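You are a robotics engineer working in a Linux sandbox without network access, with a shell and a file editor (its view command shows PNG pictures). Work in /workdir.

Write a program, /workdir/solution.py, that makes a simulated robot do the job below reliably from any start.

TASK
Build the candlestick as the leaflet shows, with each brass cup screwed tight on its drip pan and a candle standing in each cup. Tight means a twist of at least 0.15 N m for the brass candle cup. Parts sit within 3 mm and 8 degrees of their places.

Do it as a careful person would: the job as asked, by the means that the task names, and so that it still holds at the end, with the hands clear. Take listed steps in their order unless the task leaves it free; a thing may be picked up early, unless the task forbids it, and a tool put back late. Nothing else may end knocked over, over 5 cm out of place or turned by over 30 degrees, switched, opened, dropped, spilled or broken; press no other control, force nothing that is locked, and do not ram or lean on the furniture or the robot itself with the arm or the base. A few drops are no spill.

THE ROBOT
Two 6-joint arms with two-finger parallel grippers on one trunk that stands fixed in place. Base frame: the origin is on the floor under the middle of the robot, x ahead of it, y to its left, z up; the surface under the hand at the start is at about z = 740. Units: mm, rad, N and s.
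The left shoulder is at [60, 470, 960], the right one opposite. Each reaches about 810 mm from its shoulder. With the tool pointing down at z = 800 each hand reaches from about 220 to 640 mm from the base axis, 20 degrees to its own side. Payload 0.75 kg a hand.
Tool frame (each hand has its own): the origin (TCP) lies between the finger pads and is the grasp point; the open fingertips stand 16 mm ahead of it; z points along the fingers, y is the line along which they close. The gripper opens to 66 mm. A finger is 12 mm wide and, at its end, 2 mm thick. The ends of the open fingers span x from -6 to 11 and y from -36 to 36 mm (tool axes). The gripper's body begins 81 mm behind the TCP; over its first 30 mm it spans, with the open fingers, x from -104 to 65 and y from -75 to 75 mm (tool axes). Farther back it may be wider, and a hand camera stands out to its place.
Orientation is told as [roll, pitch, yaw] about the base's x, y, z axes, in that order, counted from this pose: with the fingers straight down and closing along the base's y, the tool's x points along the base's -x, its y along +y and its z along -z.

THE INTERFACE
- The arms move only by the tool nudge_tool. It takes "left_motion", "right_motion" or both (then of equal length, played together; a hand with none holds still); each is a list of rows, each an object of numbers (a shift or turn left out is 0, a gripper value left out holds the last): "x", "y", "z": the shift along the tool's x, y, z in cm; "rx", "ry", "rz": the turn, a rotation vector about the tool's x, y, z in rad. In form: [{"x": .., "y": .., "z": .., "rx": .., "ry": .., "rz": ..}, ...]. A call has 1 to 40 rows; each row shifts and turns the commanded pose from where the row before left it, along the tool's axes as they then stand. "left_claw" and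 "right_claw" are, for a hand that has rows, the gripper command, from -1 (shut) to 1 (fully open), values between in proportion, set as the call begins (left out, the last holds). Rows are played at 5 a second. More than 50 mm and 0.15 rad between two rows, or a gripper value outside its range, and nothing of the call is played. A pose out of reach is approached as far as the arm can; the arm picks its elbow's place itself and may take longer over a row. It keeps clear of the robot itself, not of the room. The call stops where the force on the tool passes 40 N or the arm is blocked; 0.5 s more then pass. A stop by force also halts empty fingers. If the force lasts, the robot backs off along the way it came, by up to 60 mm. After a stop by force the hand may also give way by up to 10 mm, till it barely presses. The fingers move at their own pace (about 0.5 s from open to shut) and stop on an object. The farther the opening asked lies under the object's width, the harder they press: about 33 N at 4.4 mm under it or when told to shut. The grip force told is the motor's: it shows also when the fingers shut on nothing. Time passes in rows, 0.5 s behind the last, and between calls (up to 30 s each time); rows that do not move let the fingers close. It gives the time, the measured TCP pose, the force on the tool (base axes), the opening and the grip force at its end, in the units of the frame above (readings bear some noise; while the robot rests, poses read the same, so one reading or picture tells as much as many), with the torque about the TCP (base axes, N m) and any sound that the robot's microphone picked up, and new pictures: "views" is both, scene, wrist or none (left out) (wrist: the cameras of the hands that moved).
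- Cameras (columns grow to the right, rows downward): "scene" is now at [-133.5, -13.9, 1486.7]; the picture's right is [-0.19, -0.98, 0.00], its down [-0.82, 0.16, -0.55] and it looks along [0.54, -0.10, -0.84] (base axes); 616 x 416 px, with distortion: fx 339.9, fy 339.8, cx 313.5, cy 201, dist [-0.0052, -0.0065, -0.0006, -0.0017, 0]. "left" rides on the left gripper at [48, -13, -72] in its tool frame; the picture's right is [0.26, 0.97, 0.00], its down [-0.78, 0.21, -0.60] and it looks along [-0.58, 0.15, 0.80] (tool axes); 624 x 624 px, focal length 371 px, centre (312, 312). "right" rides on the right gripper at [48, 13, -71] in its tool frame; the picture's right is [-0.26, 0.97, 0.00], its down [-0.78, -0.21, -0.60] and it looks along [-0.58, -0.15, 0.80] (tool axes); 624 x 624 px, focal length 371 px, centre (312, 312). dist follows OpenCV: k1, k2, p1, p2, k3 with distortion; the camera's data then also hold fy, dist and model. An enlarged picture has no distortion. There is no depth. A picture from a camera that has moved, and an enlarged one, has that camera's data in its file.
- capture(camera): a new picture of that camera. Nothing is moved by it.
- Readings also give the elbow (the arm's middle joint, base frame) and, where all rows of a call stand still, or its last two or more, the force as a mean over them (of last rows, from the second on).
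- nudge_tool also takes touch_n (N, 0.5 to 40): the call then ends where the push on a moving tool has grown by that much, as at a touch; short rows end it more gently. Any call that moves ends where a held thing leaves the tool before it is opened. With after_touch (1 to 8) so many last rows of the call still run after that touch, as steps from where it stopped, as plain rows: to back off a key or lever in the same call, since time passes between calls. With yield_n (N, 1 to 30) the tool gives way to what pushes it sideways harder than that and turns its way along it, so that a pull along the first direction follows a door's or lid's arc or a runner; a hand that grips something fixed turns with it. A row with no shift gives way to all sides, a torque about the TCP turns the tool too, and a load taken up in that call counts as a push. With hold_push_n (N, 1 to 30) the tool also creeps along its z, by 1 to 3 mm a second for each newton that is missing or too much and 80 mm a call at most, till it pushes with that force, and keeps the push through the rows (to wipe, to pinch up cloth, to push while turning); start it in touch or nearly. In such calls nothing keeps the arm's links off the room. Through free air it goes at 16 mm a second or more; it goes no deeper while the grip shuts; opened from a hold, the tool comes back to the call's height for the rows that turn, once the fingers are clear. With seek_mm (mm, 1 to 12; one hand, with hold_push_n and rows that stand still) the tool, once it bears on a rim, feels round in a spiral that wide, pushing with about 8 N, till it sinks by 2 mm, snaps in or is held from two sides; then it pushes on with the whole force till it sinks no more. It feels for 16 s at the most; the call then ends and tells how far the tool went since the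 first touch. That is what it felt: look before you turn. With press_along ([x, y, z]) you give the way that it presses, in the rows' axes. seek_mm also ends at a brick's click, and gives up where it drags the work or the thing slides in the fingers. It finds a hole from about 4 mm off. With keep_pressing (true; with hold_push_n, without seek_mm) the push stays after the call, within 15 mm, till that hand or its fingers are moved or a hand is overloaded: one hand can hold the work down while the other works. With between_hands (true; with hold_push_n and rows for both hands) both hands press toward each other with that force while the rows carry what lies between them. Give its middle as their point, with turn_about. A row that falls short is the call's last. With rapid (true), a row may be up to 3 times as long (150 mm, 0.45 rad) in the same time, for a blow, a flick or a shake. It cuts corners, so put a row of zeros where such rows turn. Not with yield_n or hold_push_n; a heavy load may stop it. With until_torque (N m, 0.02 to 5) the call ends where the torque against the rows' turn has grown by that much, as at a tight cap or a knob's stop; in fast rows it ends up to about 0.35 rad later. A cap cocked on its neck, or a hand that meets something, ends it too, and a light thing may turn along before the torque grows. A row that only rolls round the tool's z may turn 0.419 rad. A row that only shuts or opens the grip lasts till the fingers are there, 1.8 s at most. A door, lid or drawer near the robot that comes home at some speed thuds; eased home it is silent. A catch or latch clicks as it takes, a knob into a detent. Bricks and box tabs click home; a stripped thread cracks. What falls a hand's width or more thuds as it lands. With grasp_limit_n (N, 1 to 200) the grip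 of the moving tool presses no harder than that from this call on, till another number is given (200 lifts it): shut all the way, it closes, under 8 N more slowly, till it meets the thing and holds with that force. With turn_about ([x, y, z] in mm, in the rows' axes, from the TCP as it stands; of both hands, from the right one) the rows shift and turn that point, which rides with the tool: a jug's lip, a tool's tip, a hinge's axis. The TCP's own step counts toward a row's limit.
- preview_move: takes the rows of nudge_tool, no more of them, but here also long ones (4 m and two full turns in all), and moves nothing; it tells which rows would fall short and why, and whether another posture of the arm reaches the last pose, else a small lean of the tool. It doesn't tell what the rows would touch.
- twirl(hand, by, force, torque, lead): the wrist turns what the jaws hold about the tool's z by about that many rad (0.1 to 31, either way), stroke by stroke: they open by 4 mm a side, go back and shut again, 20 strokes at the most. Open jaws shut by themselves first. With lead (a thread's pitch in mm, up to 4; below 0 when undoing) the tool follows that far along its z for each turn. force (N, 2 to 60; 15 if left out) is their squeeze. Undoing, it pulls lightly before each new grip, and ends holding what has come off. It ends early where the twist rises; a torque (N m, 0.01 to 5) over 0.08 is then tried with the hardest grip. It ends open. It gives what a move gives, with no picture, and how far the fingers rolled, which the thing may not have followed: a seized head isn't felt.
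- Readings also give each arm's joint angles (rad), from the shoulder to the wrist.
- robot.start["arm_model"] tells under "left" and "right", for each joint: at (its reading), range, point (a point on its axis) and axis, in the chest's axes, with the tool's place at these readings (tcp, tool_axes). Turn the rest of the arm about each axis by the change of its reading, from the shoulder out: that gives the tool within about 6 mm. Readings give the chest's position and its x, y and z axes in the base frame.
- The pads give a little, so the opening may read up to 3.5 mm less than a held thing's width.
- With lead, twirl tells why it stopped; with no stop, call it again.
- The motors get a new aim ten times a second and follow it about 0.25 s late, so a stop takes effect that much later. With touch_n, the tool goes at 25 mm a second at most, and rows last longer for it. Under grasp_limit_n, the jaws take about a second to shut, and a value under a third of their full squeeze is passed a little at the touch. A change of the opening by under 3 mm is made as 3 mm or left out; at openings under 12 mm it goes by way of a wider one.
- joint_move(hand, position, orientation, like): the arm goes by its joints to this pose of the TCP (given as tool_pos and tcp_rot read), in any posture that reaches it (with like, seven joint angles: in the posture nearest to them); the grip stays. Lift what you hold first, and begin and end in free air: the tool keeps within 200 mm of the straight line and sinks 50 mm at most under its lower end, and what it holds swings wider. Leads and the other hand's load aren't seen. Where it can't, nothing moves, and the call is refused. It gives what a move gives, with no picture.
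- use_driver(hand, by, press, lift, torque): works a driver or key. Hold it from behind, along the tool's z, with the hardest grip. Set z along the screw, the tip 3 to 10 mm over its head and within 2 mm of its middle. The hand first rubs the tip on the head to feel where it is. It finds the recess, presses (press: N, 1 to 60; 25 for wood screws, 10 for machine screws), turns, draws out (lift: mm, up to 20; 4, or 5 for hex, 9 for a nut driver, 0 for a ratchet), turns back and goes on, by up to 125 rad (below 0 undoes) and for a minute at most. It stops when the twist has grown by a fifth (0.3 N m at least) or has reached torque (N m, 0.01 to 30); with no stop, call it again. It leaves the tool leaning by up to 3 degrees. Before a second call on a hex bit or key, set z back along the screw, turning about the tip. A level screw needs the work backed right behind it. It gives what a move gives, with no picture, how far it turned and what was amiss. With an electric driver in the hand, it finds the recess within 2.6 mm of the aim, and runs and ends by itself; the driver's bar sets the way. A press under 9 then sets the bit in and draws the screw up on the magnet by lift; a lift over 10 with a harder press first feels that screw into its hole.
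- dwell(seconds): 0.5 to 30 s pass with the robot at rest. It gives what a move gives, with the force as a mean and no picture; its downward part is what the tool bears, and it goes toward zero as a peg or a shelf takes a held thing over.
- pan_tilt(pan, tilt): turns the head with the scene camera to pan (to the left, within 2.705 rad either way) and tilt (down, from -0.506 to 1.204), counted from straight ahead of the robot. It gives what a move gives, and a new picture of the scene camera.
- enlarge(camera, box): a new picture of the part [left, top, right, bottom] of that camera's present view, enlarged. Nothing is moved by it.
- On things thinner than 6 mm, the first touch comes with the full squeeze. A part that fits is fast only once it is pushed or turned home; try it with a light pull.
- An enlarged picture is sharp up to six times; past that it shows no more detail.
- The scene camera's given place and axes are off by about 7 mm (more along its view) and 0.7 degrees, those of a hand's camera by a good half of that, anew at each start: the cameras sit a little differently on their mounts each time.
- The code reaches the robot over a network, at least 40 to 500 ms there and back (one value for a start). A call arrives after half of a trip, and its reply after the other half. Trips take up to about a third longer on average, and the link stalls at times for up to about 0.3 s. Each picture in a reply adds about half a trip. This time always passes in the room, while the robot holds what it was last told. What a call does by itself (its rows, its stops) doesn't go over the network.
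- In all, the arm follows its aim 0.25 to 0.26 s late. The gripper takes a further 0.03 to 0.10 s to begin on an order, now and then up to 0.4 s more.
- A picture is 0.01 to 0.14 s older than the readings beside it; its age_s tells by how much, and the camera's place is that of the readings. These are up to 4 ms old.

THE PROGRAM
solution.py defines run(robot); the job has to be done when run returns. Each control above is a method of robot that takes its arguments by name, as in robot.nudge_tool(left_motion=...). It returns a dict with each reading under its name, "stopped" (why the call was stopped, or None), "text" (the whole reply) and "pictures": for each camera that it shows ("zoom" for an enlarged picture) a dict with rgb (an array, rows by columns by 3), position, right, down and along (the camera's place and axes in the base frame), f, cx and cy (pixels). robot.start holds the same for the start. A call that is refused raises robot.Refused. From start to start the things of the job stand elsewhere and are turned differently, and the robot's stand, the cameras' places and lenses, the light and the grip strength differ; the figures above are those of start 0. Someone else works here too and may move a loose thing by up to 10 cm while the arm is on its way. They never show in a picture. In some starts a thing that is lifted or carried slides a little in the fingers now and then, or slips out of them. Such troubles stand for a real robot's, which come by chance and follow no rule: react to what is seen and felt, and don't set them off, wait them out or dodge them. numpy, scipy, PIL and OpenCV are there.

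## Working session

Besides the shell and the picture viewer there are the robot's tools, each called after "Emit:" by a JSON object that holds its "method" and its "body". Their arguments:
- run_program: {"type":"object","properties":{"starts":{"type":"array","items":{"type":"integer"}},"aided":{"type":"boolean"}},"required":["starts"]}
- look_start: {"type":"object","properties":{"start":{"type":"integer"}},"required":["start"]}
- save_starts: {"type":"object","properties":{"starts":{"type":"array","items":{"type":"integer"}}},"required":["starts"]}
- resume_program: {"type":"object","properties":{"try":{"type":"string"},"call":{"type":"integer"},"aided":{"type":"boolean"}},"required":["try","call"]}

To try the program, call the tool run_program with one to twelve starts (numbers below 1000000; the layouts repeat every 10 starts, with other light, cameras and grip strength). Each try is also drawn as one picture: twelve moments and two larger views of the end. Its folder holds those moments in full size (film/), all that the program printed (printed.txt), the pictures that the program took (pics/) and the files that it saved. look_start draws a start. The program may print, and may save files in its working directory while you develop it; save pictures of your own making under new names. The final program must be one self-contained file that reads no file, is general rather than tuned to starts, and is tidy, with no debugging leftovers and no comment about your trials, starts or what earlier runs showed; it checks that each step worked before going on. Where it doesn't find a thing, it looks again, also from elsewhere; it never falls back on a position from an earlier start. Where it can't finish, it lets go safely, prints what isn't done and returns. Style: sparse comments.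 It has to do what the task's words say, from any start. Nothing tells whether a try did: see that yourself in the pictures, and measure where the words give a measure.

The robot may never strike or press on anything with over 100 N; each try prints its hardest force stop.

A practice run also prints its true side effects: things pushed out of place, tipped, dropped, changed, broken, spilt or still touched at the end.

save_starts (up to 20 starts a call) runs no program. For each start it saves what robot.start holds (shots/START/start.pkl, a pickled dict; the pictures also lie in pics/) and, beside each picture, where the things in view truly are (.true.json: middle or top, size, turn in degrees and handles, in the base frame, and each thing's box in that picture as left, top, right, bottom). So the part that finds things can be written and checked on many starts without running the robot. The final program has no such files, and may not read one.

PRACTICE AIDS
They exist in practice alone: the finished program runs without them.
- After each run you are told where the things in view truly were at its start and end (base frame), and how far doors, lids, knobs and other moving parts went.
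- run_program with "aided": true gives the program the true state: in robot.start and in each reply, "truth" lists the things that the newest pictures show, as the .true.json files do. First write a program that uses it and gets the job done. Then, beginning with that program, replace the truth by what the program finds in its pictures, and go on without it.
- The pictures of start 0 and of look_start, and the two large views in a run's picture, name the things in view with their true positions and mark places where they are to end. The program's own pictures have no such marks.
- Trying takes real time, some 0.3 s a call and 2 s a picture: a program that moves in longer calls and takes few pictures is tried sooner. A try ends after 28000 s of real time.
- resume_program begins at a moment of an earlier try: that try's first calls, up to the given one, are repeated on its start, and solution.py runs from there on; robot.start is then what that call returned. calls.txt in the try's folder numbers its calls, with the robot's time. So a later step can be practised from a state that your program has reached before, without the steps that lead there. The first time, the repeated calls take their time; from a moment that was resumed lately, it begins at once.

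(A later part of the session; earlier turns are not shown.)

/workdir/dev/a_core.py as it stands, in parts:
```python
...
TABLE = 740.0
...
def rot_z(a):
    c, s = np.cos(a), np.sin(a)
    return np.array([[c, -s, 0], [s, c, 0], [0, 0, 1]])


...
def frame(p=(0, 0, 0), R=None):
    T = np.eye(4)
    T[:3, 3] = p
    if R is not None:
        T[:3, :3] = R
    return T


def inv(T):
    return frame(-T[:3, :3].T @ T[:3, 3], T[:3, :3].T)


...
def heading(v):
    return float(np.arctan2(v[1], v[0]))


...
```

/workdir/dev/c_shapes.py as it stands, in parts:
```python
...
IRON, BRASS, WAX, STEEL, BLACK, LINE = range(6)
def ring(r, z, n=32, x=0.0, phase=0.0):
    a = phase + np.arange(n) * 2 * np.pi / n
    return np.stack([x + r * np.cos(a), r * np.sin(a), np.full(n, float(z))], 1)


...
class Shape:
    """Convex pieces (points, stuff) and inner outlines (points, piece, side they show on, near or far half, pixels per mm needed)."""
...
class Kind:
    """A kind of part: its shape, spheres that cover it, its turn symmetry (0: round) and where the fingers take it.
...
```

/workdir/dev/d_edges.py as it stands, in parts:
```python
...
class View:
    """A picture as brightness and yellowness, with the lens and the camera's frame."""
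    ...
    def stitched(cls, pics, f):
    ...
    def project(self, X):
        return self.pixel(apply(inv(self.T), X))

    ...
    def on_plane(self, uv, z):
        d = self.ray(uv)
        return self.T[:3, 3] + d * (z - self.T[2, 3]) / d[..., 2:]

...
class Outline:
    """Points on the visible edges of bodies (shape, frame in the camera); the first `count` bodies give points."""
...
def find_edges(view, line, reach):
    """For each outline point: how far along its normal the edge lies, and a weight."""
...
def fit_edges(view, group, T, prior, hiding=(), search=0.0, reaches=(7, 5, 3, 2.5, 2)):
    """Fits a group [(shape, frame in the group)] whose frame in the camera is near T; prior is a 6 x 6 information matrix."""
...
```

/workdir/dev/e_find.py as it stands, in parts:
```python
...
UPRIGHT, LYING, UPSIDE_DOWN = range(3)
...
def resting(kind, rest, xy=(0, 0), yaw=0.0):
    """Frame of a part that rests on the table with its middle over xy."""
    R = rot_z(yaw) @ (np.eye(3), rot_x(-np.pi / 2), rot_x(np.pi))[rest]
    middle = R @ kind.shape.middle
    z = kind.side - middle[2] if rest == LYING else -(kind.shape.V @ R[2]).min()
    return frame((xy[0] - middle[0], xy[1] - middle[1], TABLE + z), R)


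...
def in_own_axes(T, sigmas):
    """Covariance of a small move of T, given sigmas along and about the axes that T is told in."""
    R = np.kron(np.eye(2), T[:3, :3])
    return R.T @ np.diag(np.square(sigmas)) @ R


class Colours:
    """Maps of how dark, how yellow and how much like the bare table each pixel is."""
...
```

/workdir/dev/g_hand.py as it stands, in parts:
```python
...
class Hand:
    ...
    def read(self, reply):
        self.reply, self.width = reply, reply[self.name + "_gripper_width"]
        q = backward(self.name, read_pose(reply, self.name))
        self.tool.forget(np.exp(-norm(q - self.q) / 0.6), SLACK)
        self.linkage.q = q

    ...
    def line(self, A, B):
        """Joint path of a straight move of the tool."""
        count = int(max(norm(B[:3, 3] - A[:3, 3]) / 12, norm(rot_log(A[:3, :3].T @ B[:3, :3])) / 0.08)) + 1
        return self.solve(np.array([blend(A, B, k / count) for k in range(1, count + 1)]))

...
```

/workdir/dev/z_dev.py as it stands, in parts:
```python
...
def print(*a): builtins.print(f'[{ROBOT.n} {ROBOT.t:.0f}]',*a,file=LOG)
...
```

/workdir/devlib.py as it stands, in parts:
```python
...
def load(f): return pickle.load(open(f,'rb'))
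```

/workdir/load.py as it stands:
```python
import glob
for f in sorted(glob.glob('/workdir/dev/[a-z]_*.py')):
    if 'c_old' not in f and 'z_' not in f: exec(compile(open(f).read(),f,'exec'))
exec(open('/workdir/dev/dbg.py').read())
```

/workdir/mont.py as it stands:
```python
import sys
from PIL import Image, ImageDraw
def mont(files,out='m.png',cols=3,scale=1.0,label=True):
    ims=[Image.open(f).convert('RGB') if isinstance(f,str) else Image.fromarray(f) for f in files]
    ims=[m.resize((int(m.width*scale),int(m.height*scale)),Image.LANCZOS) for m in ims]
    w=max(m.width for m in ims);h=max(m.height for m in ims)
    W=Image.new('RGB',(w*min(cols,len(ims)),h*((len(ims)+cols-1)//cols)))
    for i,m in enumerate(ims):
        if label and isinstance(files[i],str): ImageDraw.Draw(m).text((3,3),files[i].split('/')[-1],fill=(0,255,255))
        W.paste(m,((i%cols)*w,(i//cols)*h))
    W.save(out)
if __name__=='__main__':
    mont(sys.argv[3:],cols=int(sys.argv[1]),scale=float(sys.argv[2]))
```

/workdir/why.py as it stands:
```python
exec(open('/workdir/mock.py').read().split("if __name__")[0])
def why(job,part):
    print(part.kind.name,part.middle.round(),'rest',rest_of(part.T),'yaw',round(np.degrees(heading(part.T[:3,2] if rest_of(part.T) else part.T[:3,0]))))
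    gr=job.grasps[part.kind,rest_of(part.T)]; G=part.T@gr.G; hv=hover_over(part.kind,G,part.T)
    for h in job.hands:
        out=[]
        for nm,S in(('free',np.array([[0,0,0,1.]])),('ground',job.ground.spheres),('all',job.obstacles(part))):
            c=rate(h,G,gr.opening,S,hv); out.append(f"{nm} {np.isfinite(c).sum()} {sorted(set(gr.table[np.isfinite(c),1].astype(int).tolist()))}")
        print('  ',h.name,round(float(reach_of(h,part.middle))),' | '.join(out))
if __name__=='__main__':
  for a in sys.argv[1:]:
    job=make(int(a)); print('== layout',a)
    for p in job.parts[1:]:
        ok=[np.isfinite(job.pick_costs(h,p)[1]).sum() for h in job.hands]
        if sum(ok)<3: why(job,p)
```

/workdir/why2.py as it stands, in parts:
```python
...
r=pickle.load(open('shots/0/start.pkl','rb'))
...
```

View /workdir/m.png

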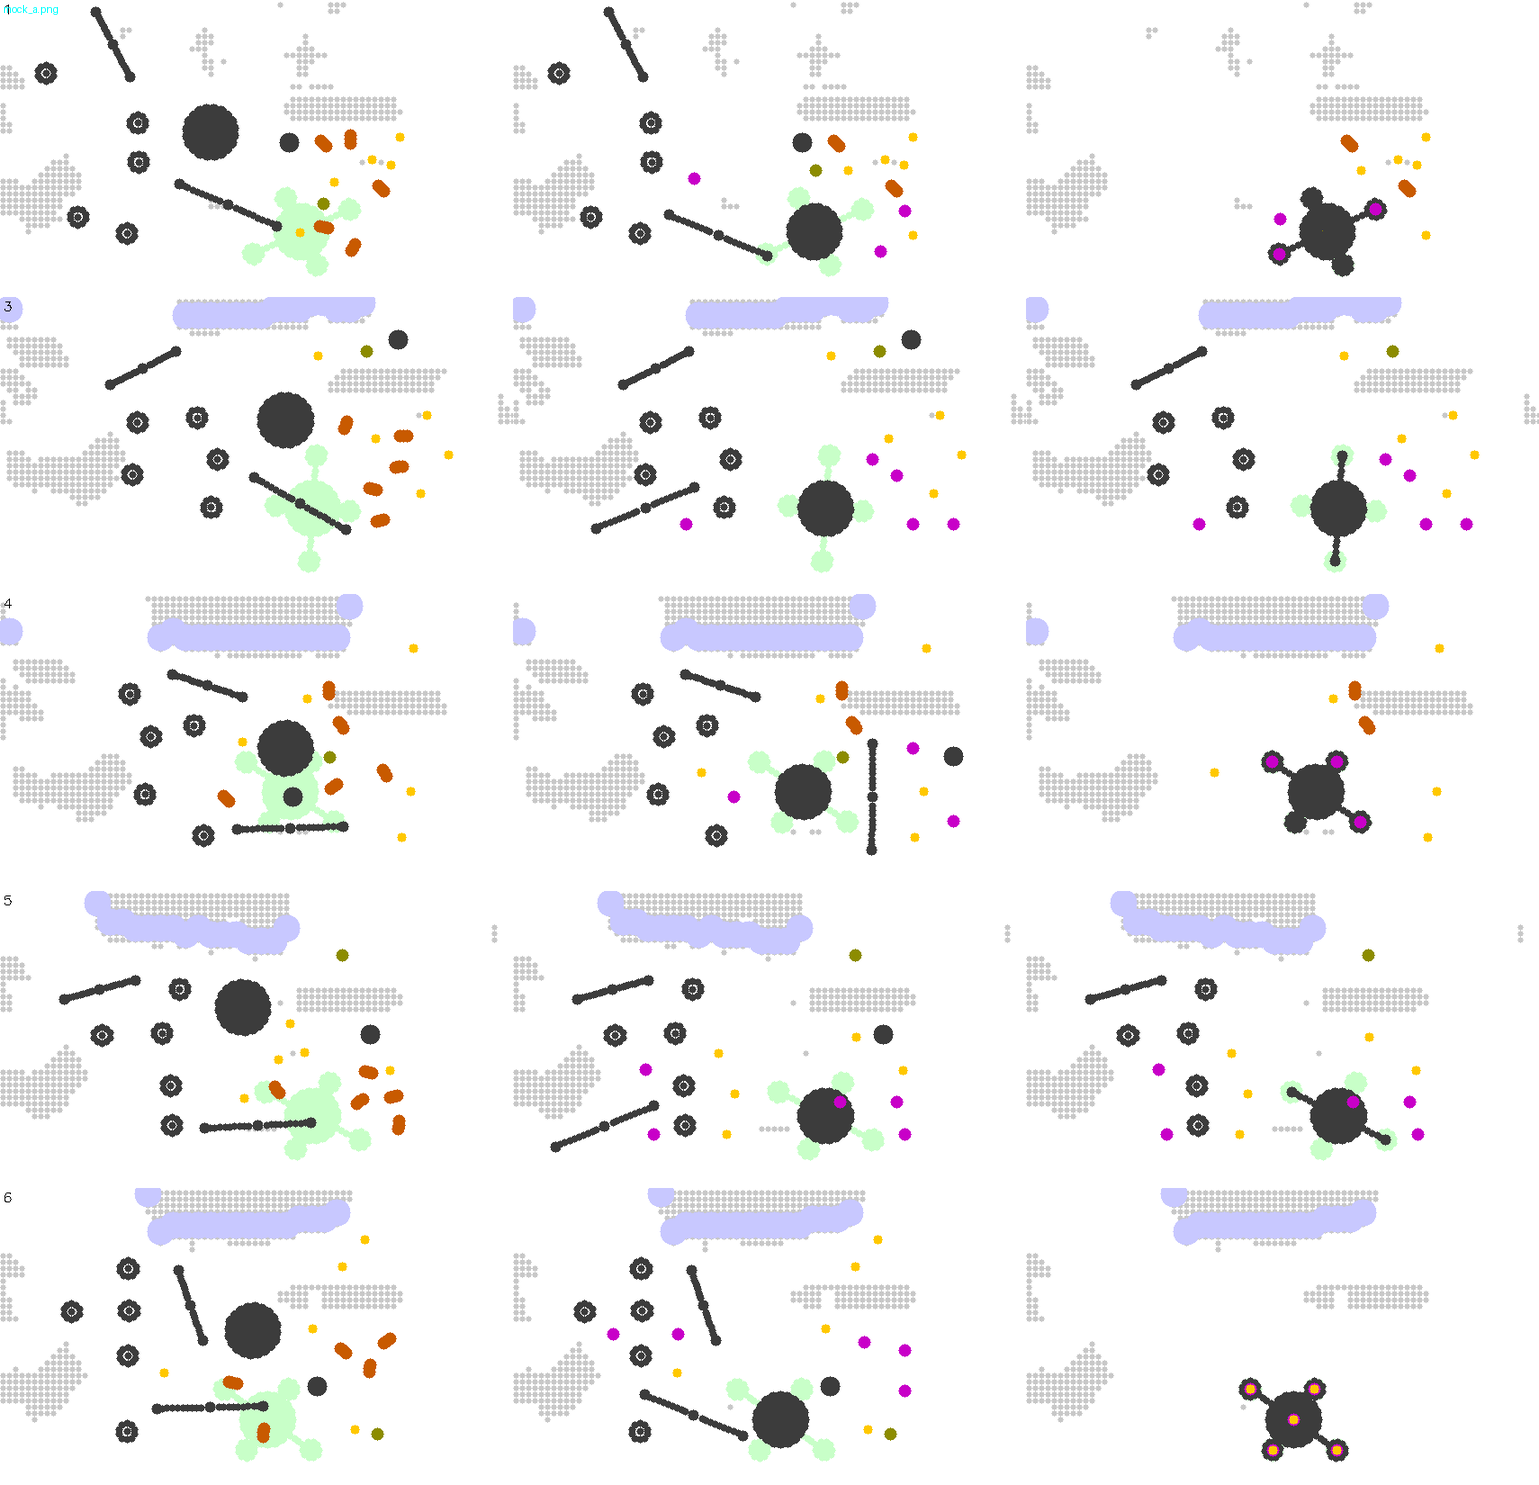

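```bash
cd /workdir; sed -i "1s/.*/exec(open('\/workdir\/mock.py').read().split('if __na'+'me')[0])/" why2.py why.py; python3 why2.py; python3 -c "
import pickle; r=pickle.load(open('/workdir/shots/0/start.pkl','rb')); m=r['arm_model']['right']; print([(j['at'],j['range']) for j in (m['joints'] if isinstance(m,dict) and 'joints' in m else m)])"
```

```text
[0.62, 0.07, 0.0, 1.548, 0.0, 1.534, 0.618] [  620. -1305.  1350.    -2.  1535.   620.]
3 spacer [ 709. -195.  757.]
    [338. -36.  18.] gap -3.6 box 7 sphere [ 624. -226.  775.    7.]
    [338. -44.  18.] gap -7.0 box 7 sphere [ 624. -254.  775.    7.]
5 spacer [ 688. -142.  757.]
    [202.  44.  18.] gap -7.0 box 6 sphere [ 568. -240.  775.    7.]
    [ 22. -44.  18.] gap -3.0 box 7 sphere [ 596. -170.  761.    7.]
4 cup [ 539. -138.  753.]
    [270.  62.  24.] gap -1.5 box 2 sphere [ 568. -170.  775.    7.]
    [270.  75.  24.] gap -3.1 box 2 sphere [ 568. -170.  775.    7.]
    [270.  90.  24.] gap -3.8 box 2 sphere [ 568. -156.  775.    7.]
4 cup [ 615. -111.  753.]
    [270. 120.  24.] gap -7.0 box 3 sphere [ 582. -156.  775.    7.]
    [  90. -120.   24.] gap -3.2 box 1 sphere [ 610. -142.  747.    7.]
8 cup [ 623. -245.  753.]
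    [270. 105.  24.] gap -7.0 box 0 sphere [ 610. -268.  747.    7.]
    [  90. -105.   24.] gap -14.1 box 6 sphere [ 720. -268.  868.   30.]
    [270. 120.  24.] gap -7.0 box 0 sphere [ 610. -268.  747.    7.]
    [  90. -120.   24.] gap -7.0 box 2 sphere [ 596. -268.  761.    7.]Traceback (most recent call last):
  File "<string>", line 2, in <module>
    import pickle; r=pickle.load(open('/workdir/shots/0/start.pkl','rb')); m=r['arm_model']['right']; print([(j['at'],j['range']) for j in (m['joints'] if isinstance(m,dict) and 'joints' in m else m)])
                                                                                                              ~^^^^^^
TypeError: string indices must be integers, not 'str'
```

```bash
cd /workdir; python3 -c "
import pickle; r=pickle.load(open('/workdir/shots/0/start.pkl','rb')); m=r['arm_model']['right']; print({k:v for k,v in m.items() if k in('at','range')})"
```

```text
{'at': [0.61959, 0.06964, 0.0, 1.54776, -0.00017, 1.53484, 0.61854], 'range': [[-3.05433, 3.05433], [-1.81514, 1.22173], [0.0, 0.0], [0.03491, 3.10669], [-3.05433, 3.05433], [-1.8326, 2.19911], [-3.05433, 3.05433]]}
```

View /workdir/m.png

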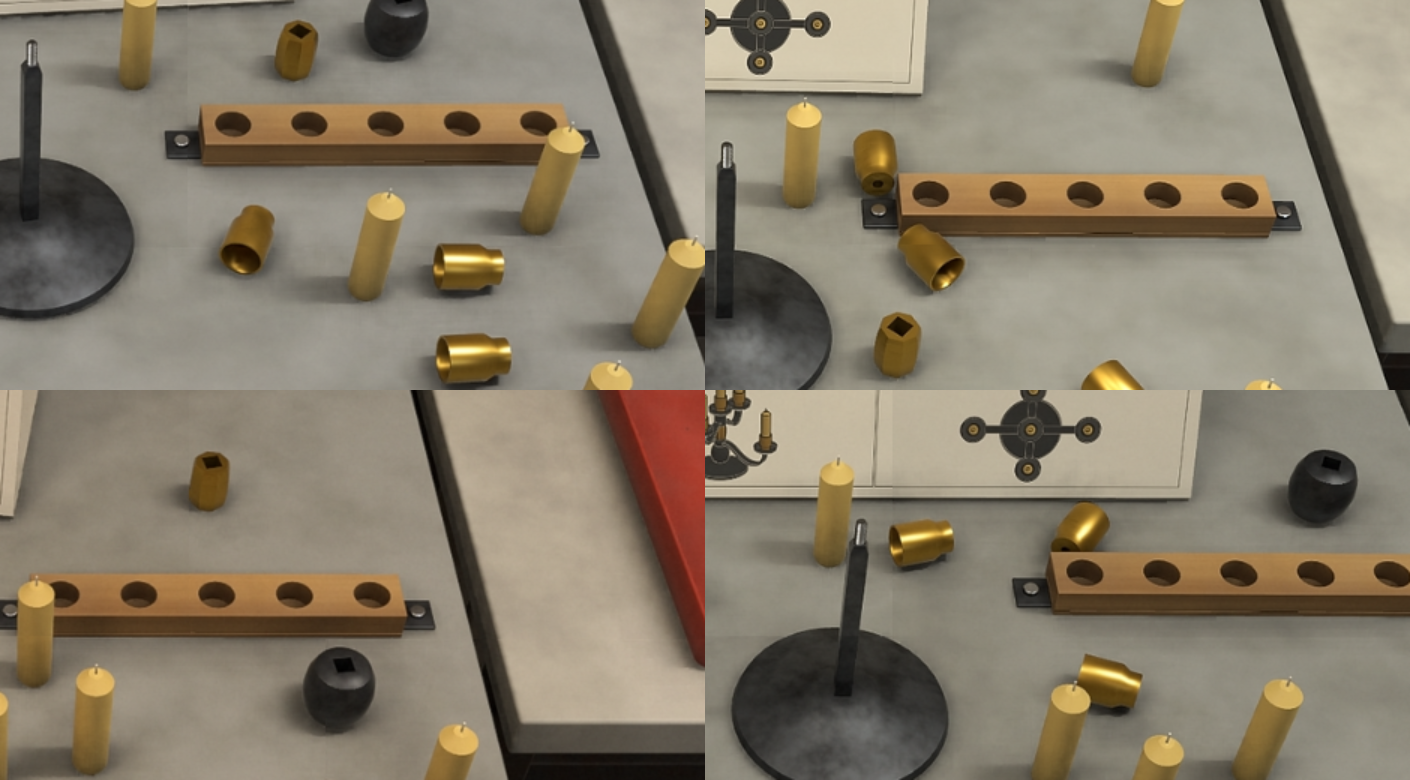

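```bash
cd /workdir; cat dev/dbg.py; cat td.py; cat > rack.py <<'E'
exec(open('/workdir/load.py').read())
from scipy.optimize import minimize
def box(a,b,z0,z1,x=0): return np.array([(x+s*a/2,t*b/2,z) for s in(1,-1) for t in(1,-1) for z in(z0,z1)])
def shape(L,W,H,p,r): return Shape([(box(L,W,0,H),WAX)],[(ring(r,H,16,k*p),0,1,0,0) for k in range(-2,3)])
views=[]
for s in range(10):
    d=pickle.load(open(f'/workdir/runs/006_start{s}/survey.pkl','rb')); v=View.stitched(d['tiles'][1:],1100)
    c=Colours(v); rgb=cv2.GaussianBlur(v.rgb,(0,0),1).astype(float); m=((rgb[...,0]-rgb[...,1])/(rgb.mean(2)+10)>0.22)&(c.yellow>.5)&(rgb[...,2]>0.33*rgb[...,0])
    n,lab,st,cen=cv2.connectedComponentsWithStats(cv2.morphologyEx(np.uint8(m),cv2.MORPH_CLOSE,np.ones((3,15),np.uint8)))
    k=[i for i in range(1,n) if 180<st[i,2]<330 and st[i,3]<80]
    if not k: print(s,'none'); continue
    X=v.on_plane(cen[k[0]],TABLE+18); T=frame((X[0],X[1],TABLE),rot_z(np.pi/2)); views.append([s,v,T])
def fitall(p,reach):
    tot=0
    for w in views:
        s,v,T=w; f=fit_edges(v,[(shape(*p),np.eye(4))],inv(v.T)@T,np.linalg.inv(in_own_axes(T,(9,9,1.5,.012,.012,.1))),[],*reach)
        F=v.T@f.T; w[2]=resting(K,UPRIGHT,F[:2,3],heading(F[:3,0])); line=Outline(v,[(shape(*p),f.T)],1,3); o,wt=find_edges(v,line,3); tot+=np.mean(wt*np.exp(-o**2/1.5))
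    return tot/len(views)
p=np.array([210,36,20,42,10.5]); K=Kind('r',shape(*p),[[(0,0,0,1)]],2,None)
print(fitall(p,(25,(12,8,5,3))))
for it,st in enumerate((4,2,1,1,.5,.5)):
    for i in range(5):
        c=[(fitall(p+np.eye(5)[i]*d*st*(1,1,1,.25,.3)[i],(0,(4,3,2))),d) for d in(-2,-1,0,1,2)]; b=max(c); p=p+np.eye(5)[i]*b[1]*st*(1,1,1,.25,.3)[i]
    print(p,round(b[0],3))
for s,v,T in views: print(s,T[:2,3].round(),np.degrees(heading(T[:3,0])).round(1))
ims=[]
for s,v,T in views[:4]:
    im=v.rgb.copy(); line=Outline(v,[(shape(*p),inv(v.T)@T)],1,4); c=v.project(T[:3,3]).astype(int); im=cv2.resize(im[c[1]-55:c[1]+35,c[0]-170:c[0]+170],None,fx=2,fy=2)
    for q in (line.uv-c+(170,55))*2+.5: cv2.circle(im,(int(q[0]),int(q[1])),1,(0,255,0),-1)
    ims.append(im)
cv2.imwrite('m.png',np.vstack([np.hstack(ims[:2]),np.hstack(ims[2:])])[...,::-1])
E
python3 rack.py
```

```text
import pickle, json, sys
sys.path.insert(0,'/workdir')
from mont import mont
from scipy.interpolate import CubicSpline
np.set_printoptions(suppress=True,linewidth=200,precision=2)
def draw(view,bodies,count=None,gamma=0.7,img=None,step=4,color=None):
    img=(255*(view.rgb/255.)**gamma).astype(np.uint8) if img is None else img
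    line=Outline(view,bodies,len(bodies) if count is None else count,step)
    if len(line.uv):
        off,w=find_edges(view,line,2)
        for p,o,ww in zip(line.uv,off,w):
            cv2.circle(img,(int(p[0]*16),int(p[1]*16)),14,color or ((0,255,0) if abs(o)<1 and ww>0.3 else (255,0,0)),-1,cv2.LINE_AA,4)
    return img
for f in('a_core','b_arm','c_shapes','d_edges','e_find','dbg'): exec(open(f'/workdir/dev/{f}.py').read())
import time
ims=[]
for s in map(int,sys.argv[1:]):
    d=pickle.load(open(f'runs/006_start{s}/survey.pkl','rb'))
    v=View.stitched(d['tiles'][1:],1100); t0=time.time()
    F=detect(v,{k:(k.count,(LYING,) if k is CUP else (UPRIGHT,)) for k in KINDS},[])
    print(s,len(F),round(time.time()-t0,1))
    out=[]
    for f in F:
        m=apply(f.T,f.kind.shape.middle); ts=[t for t in d['truth'] if f.kind.name.split()[0] in t['name'].replace('candle cup','cup').replace('candle arm','arm').replace('candlestick','')]
        t=min(ts,key=lambda t:norm(np.array(t['centre'])-m)) if ts else None
        e=norm(np.array(t['centre'])-m) if t else -1
        dy=np.degrees(wrap(heading(f.T[:3,0])-np.radians(t['yaw']),2*np.pi/f.kind.symmetry)) if f.kind.symmetry and t else None
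        out.append(f"{f.kind.name[:3]} {f.fit.share:.2f}/{f.fill:.2f}"+(f" e{e:.0f}" if f.kind is not CUP else '')+(f" y{dy:.0f}" if dy is not None else ''))
    print(' | '.join(o for o,f in zip(out,F) if f.merit<0.8))
    ims.append(draw(v,[(f.kind.shape,f.fit.T) for f in F],gamma=1,step=2))
    pickle.dump([(f.kind.name,f.T) for f in F],open(f'/tmp/det{s}.pkl','wb'))
cv2.imwrite('m.png',np.vstack([i[:600,:1440] for i in ims[:3]])[...,::-1])
0 none
1 none
2 none
4 none
6 none
9 none
0.6061459062535122
[218.   36.   20.   44.    9.3] 0.657
[218.   36.   20.   44.    9.9] 0.658
[218.    36.    20.    44.25   9.6 ] 0.664
[218.    36.    20.    44.25   9.6 ] 0.664
[218.    35.5   20.    44.12   9.6 ] 0.675
[218.    35.5   20.    44.12   9.6 ] 0.675
3 [ 636. -238.] 90.3
5 [ 567. -136.] 89.9
7 [ 618. -130.] 90.6
8 [ 584. -324.] 89.6
```

View /workdir/m.png

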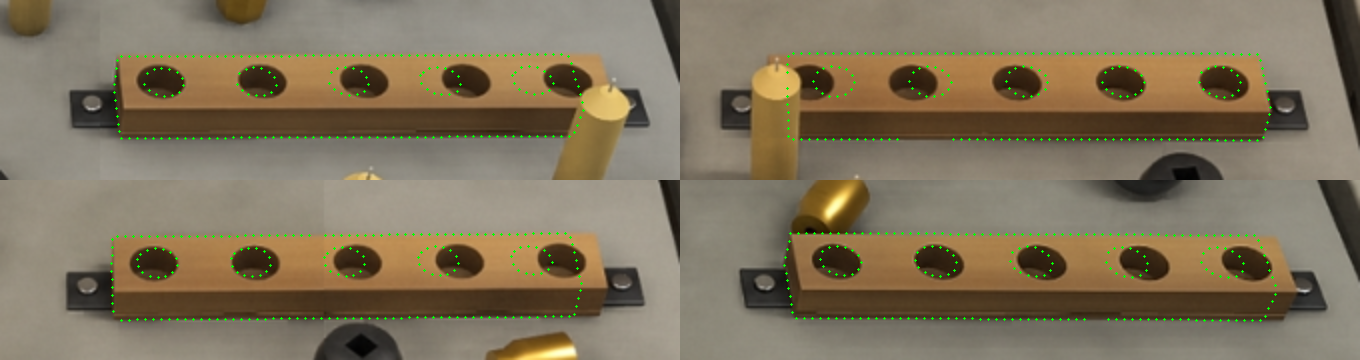

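```bash
cd /workdir; sed -i 's/p=np.array(\[210,36,20,42,10.5\])/p=np.array([229,36,20,48,11.2])/; s/enumerate((4,2,1,1,.5,.5))/enumerate((1,1,.5,.5))/' rack.py; python3 rack.py | tail -7
```

```text
[229.   35.   20.   48.   11.2] 0.904
[229.   35.5  20.   48.   11.2] 0.91
[229.   35.5  20.   48.   11.2] 0.91
3 [ 635. -246.] 89.6
5 [ 567. -131.] 90.3
7 [ 617. -136.] 90.4
8 [ 585. -328.] 90.5
```

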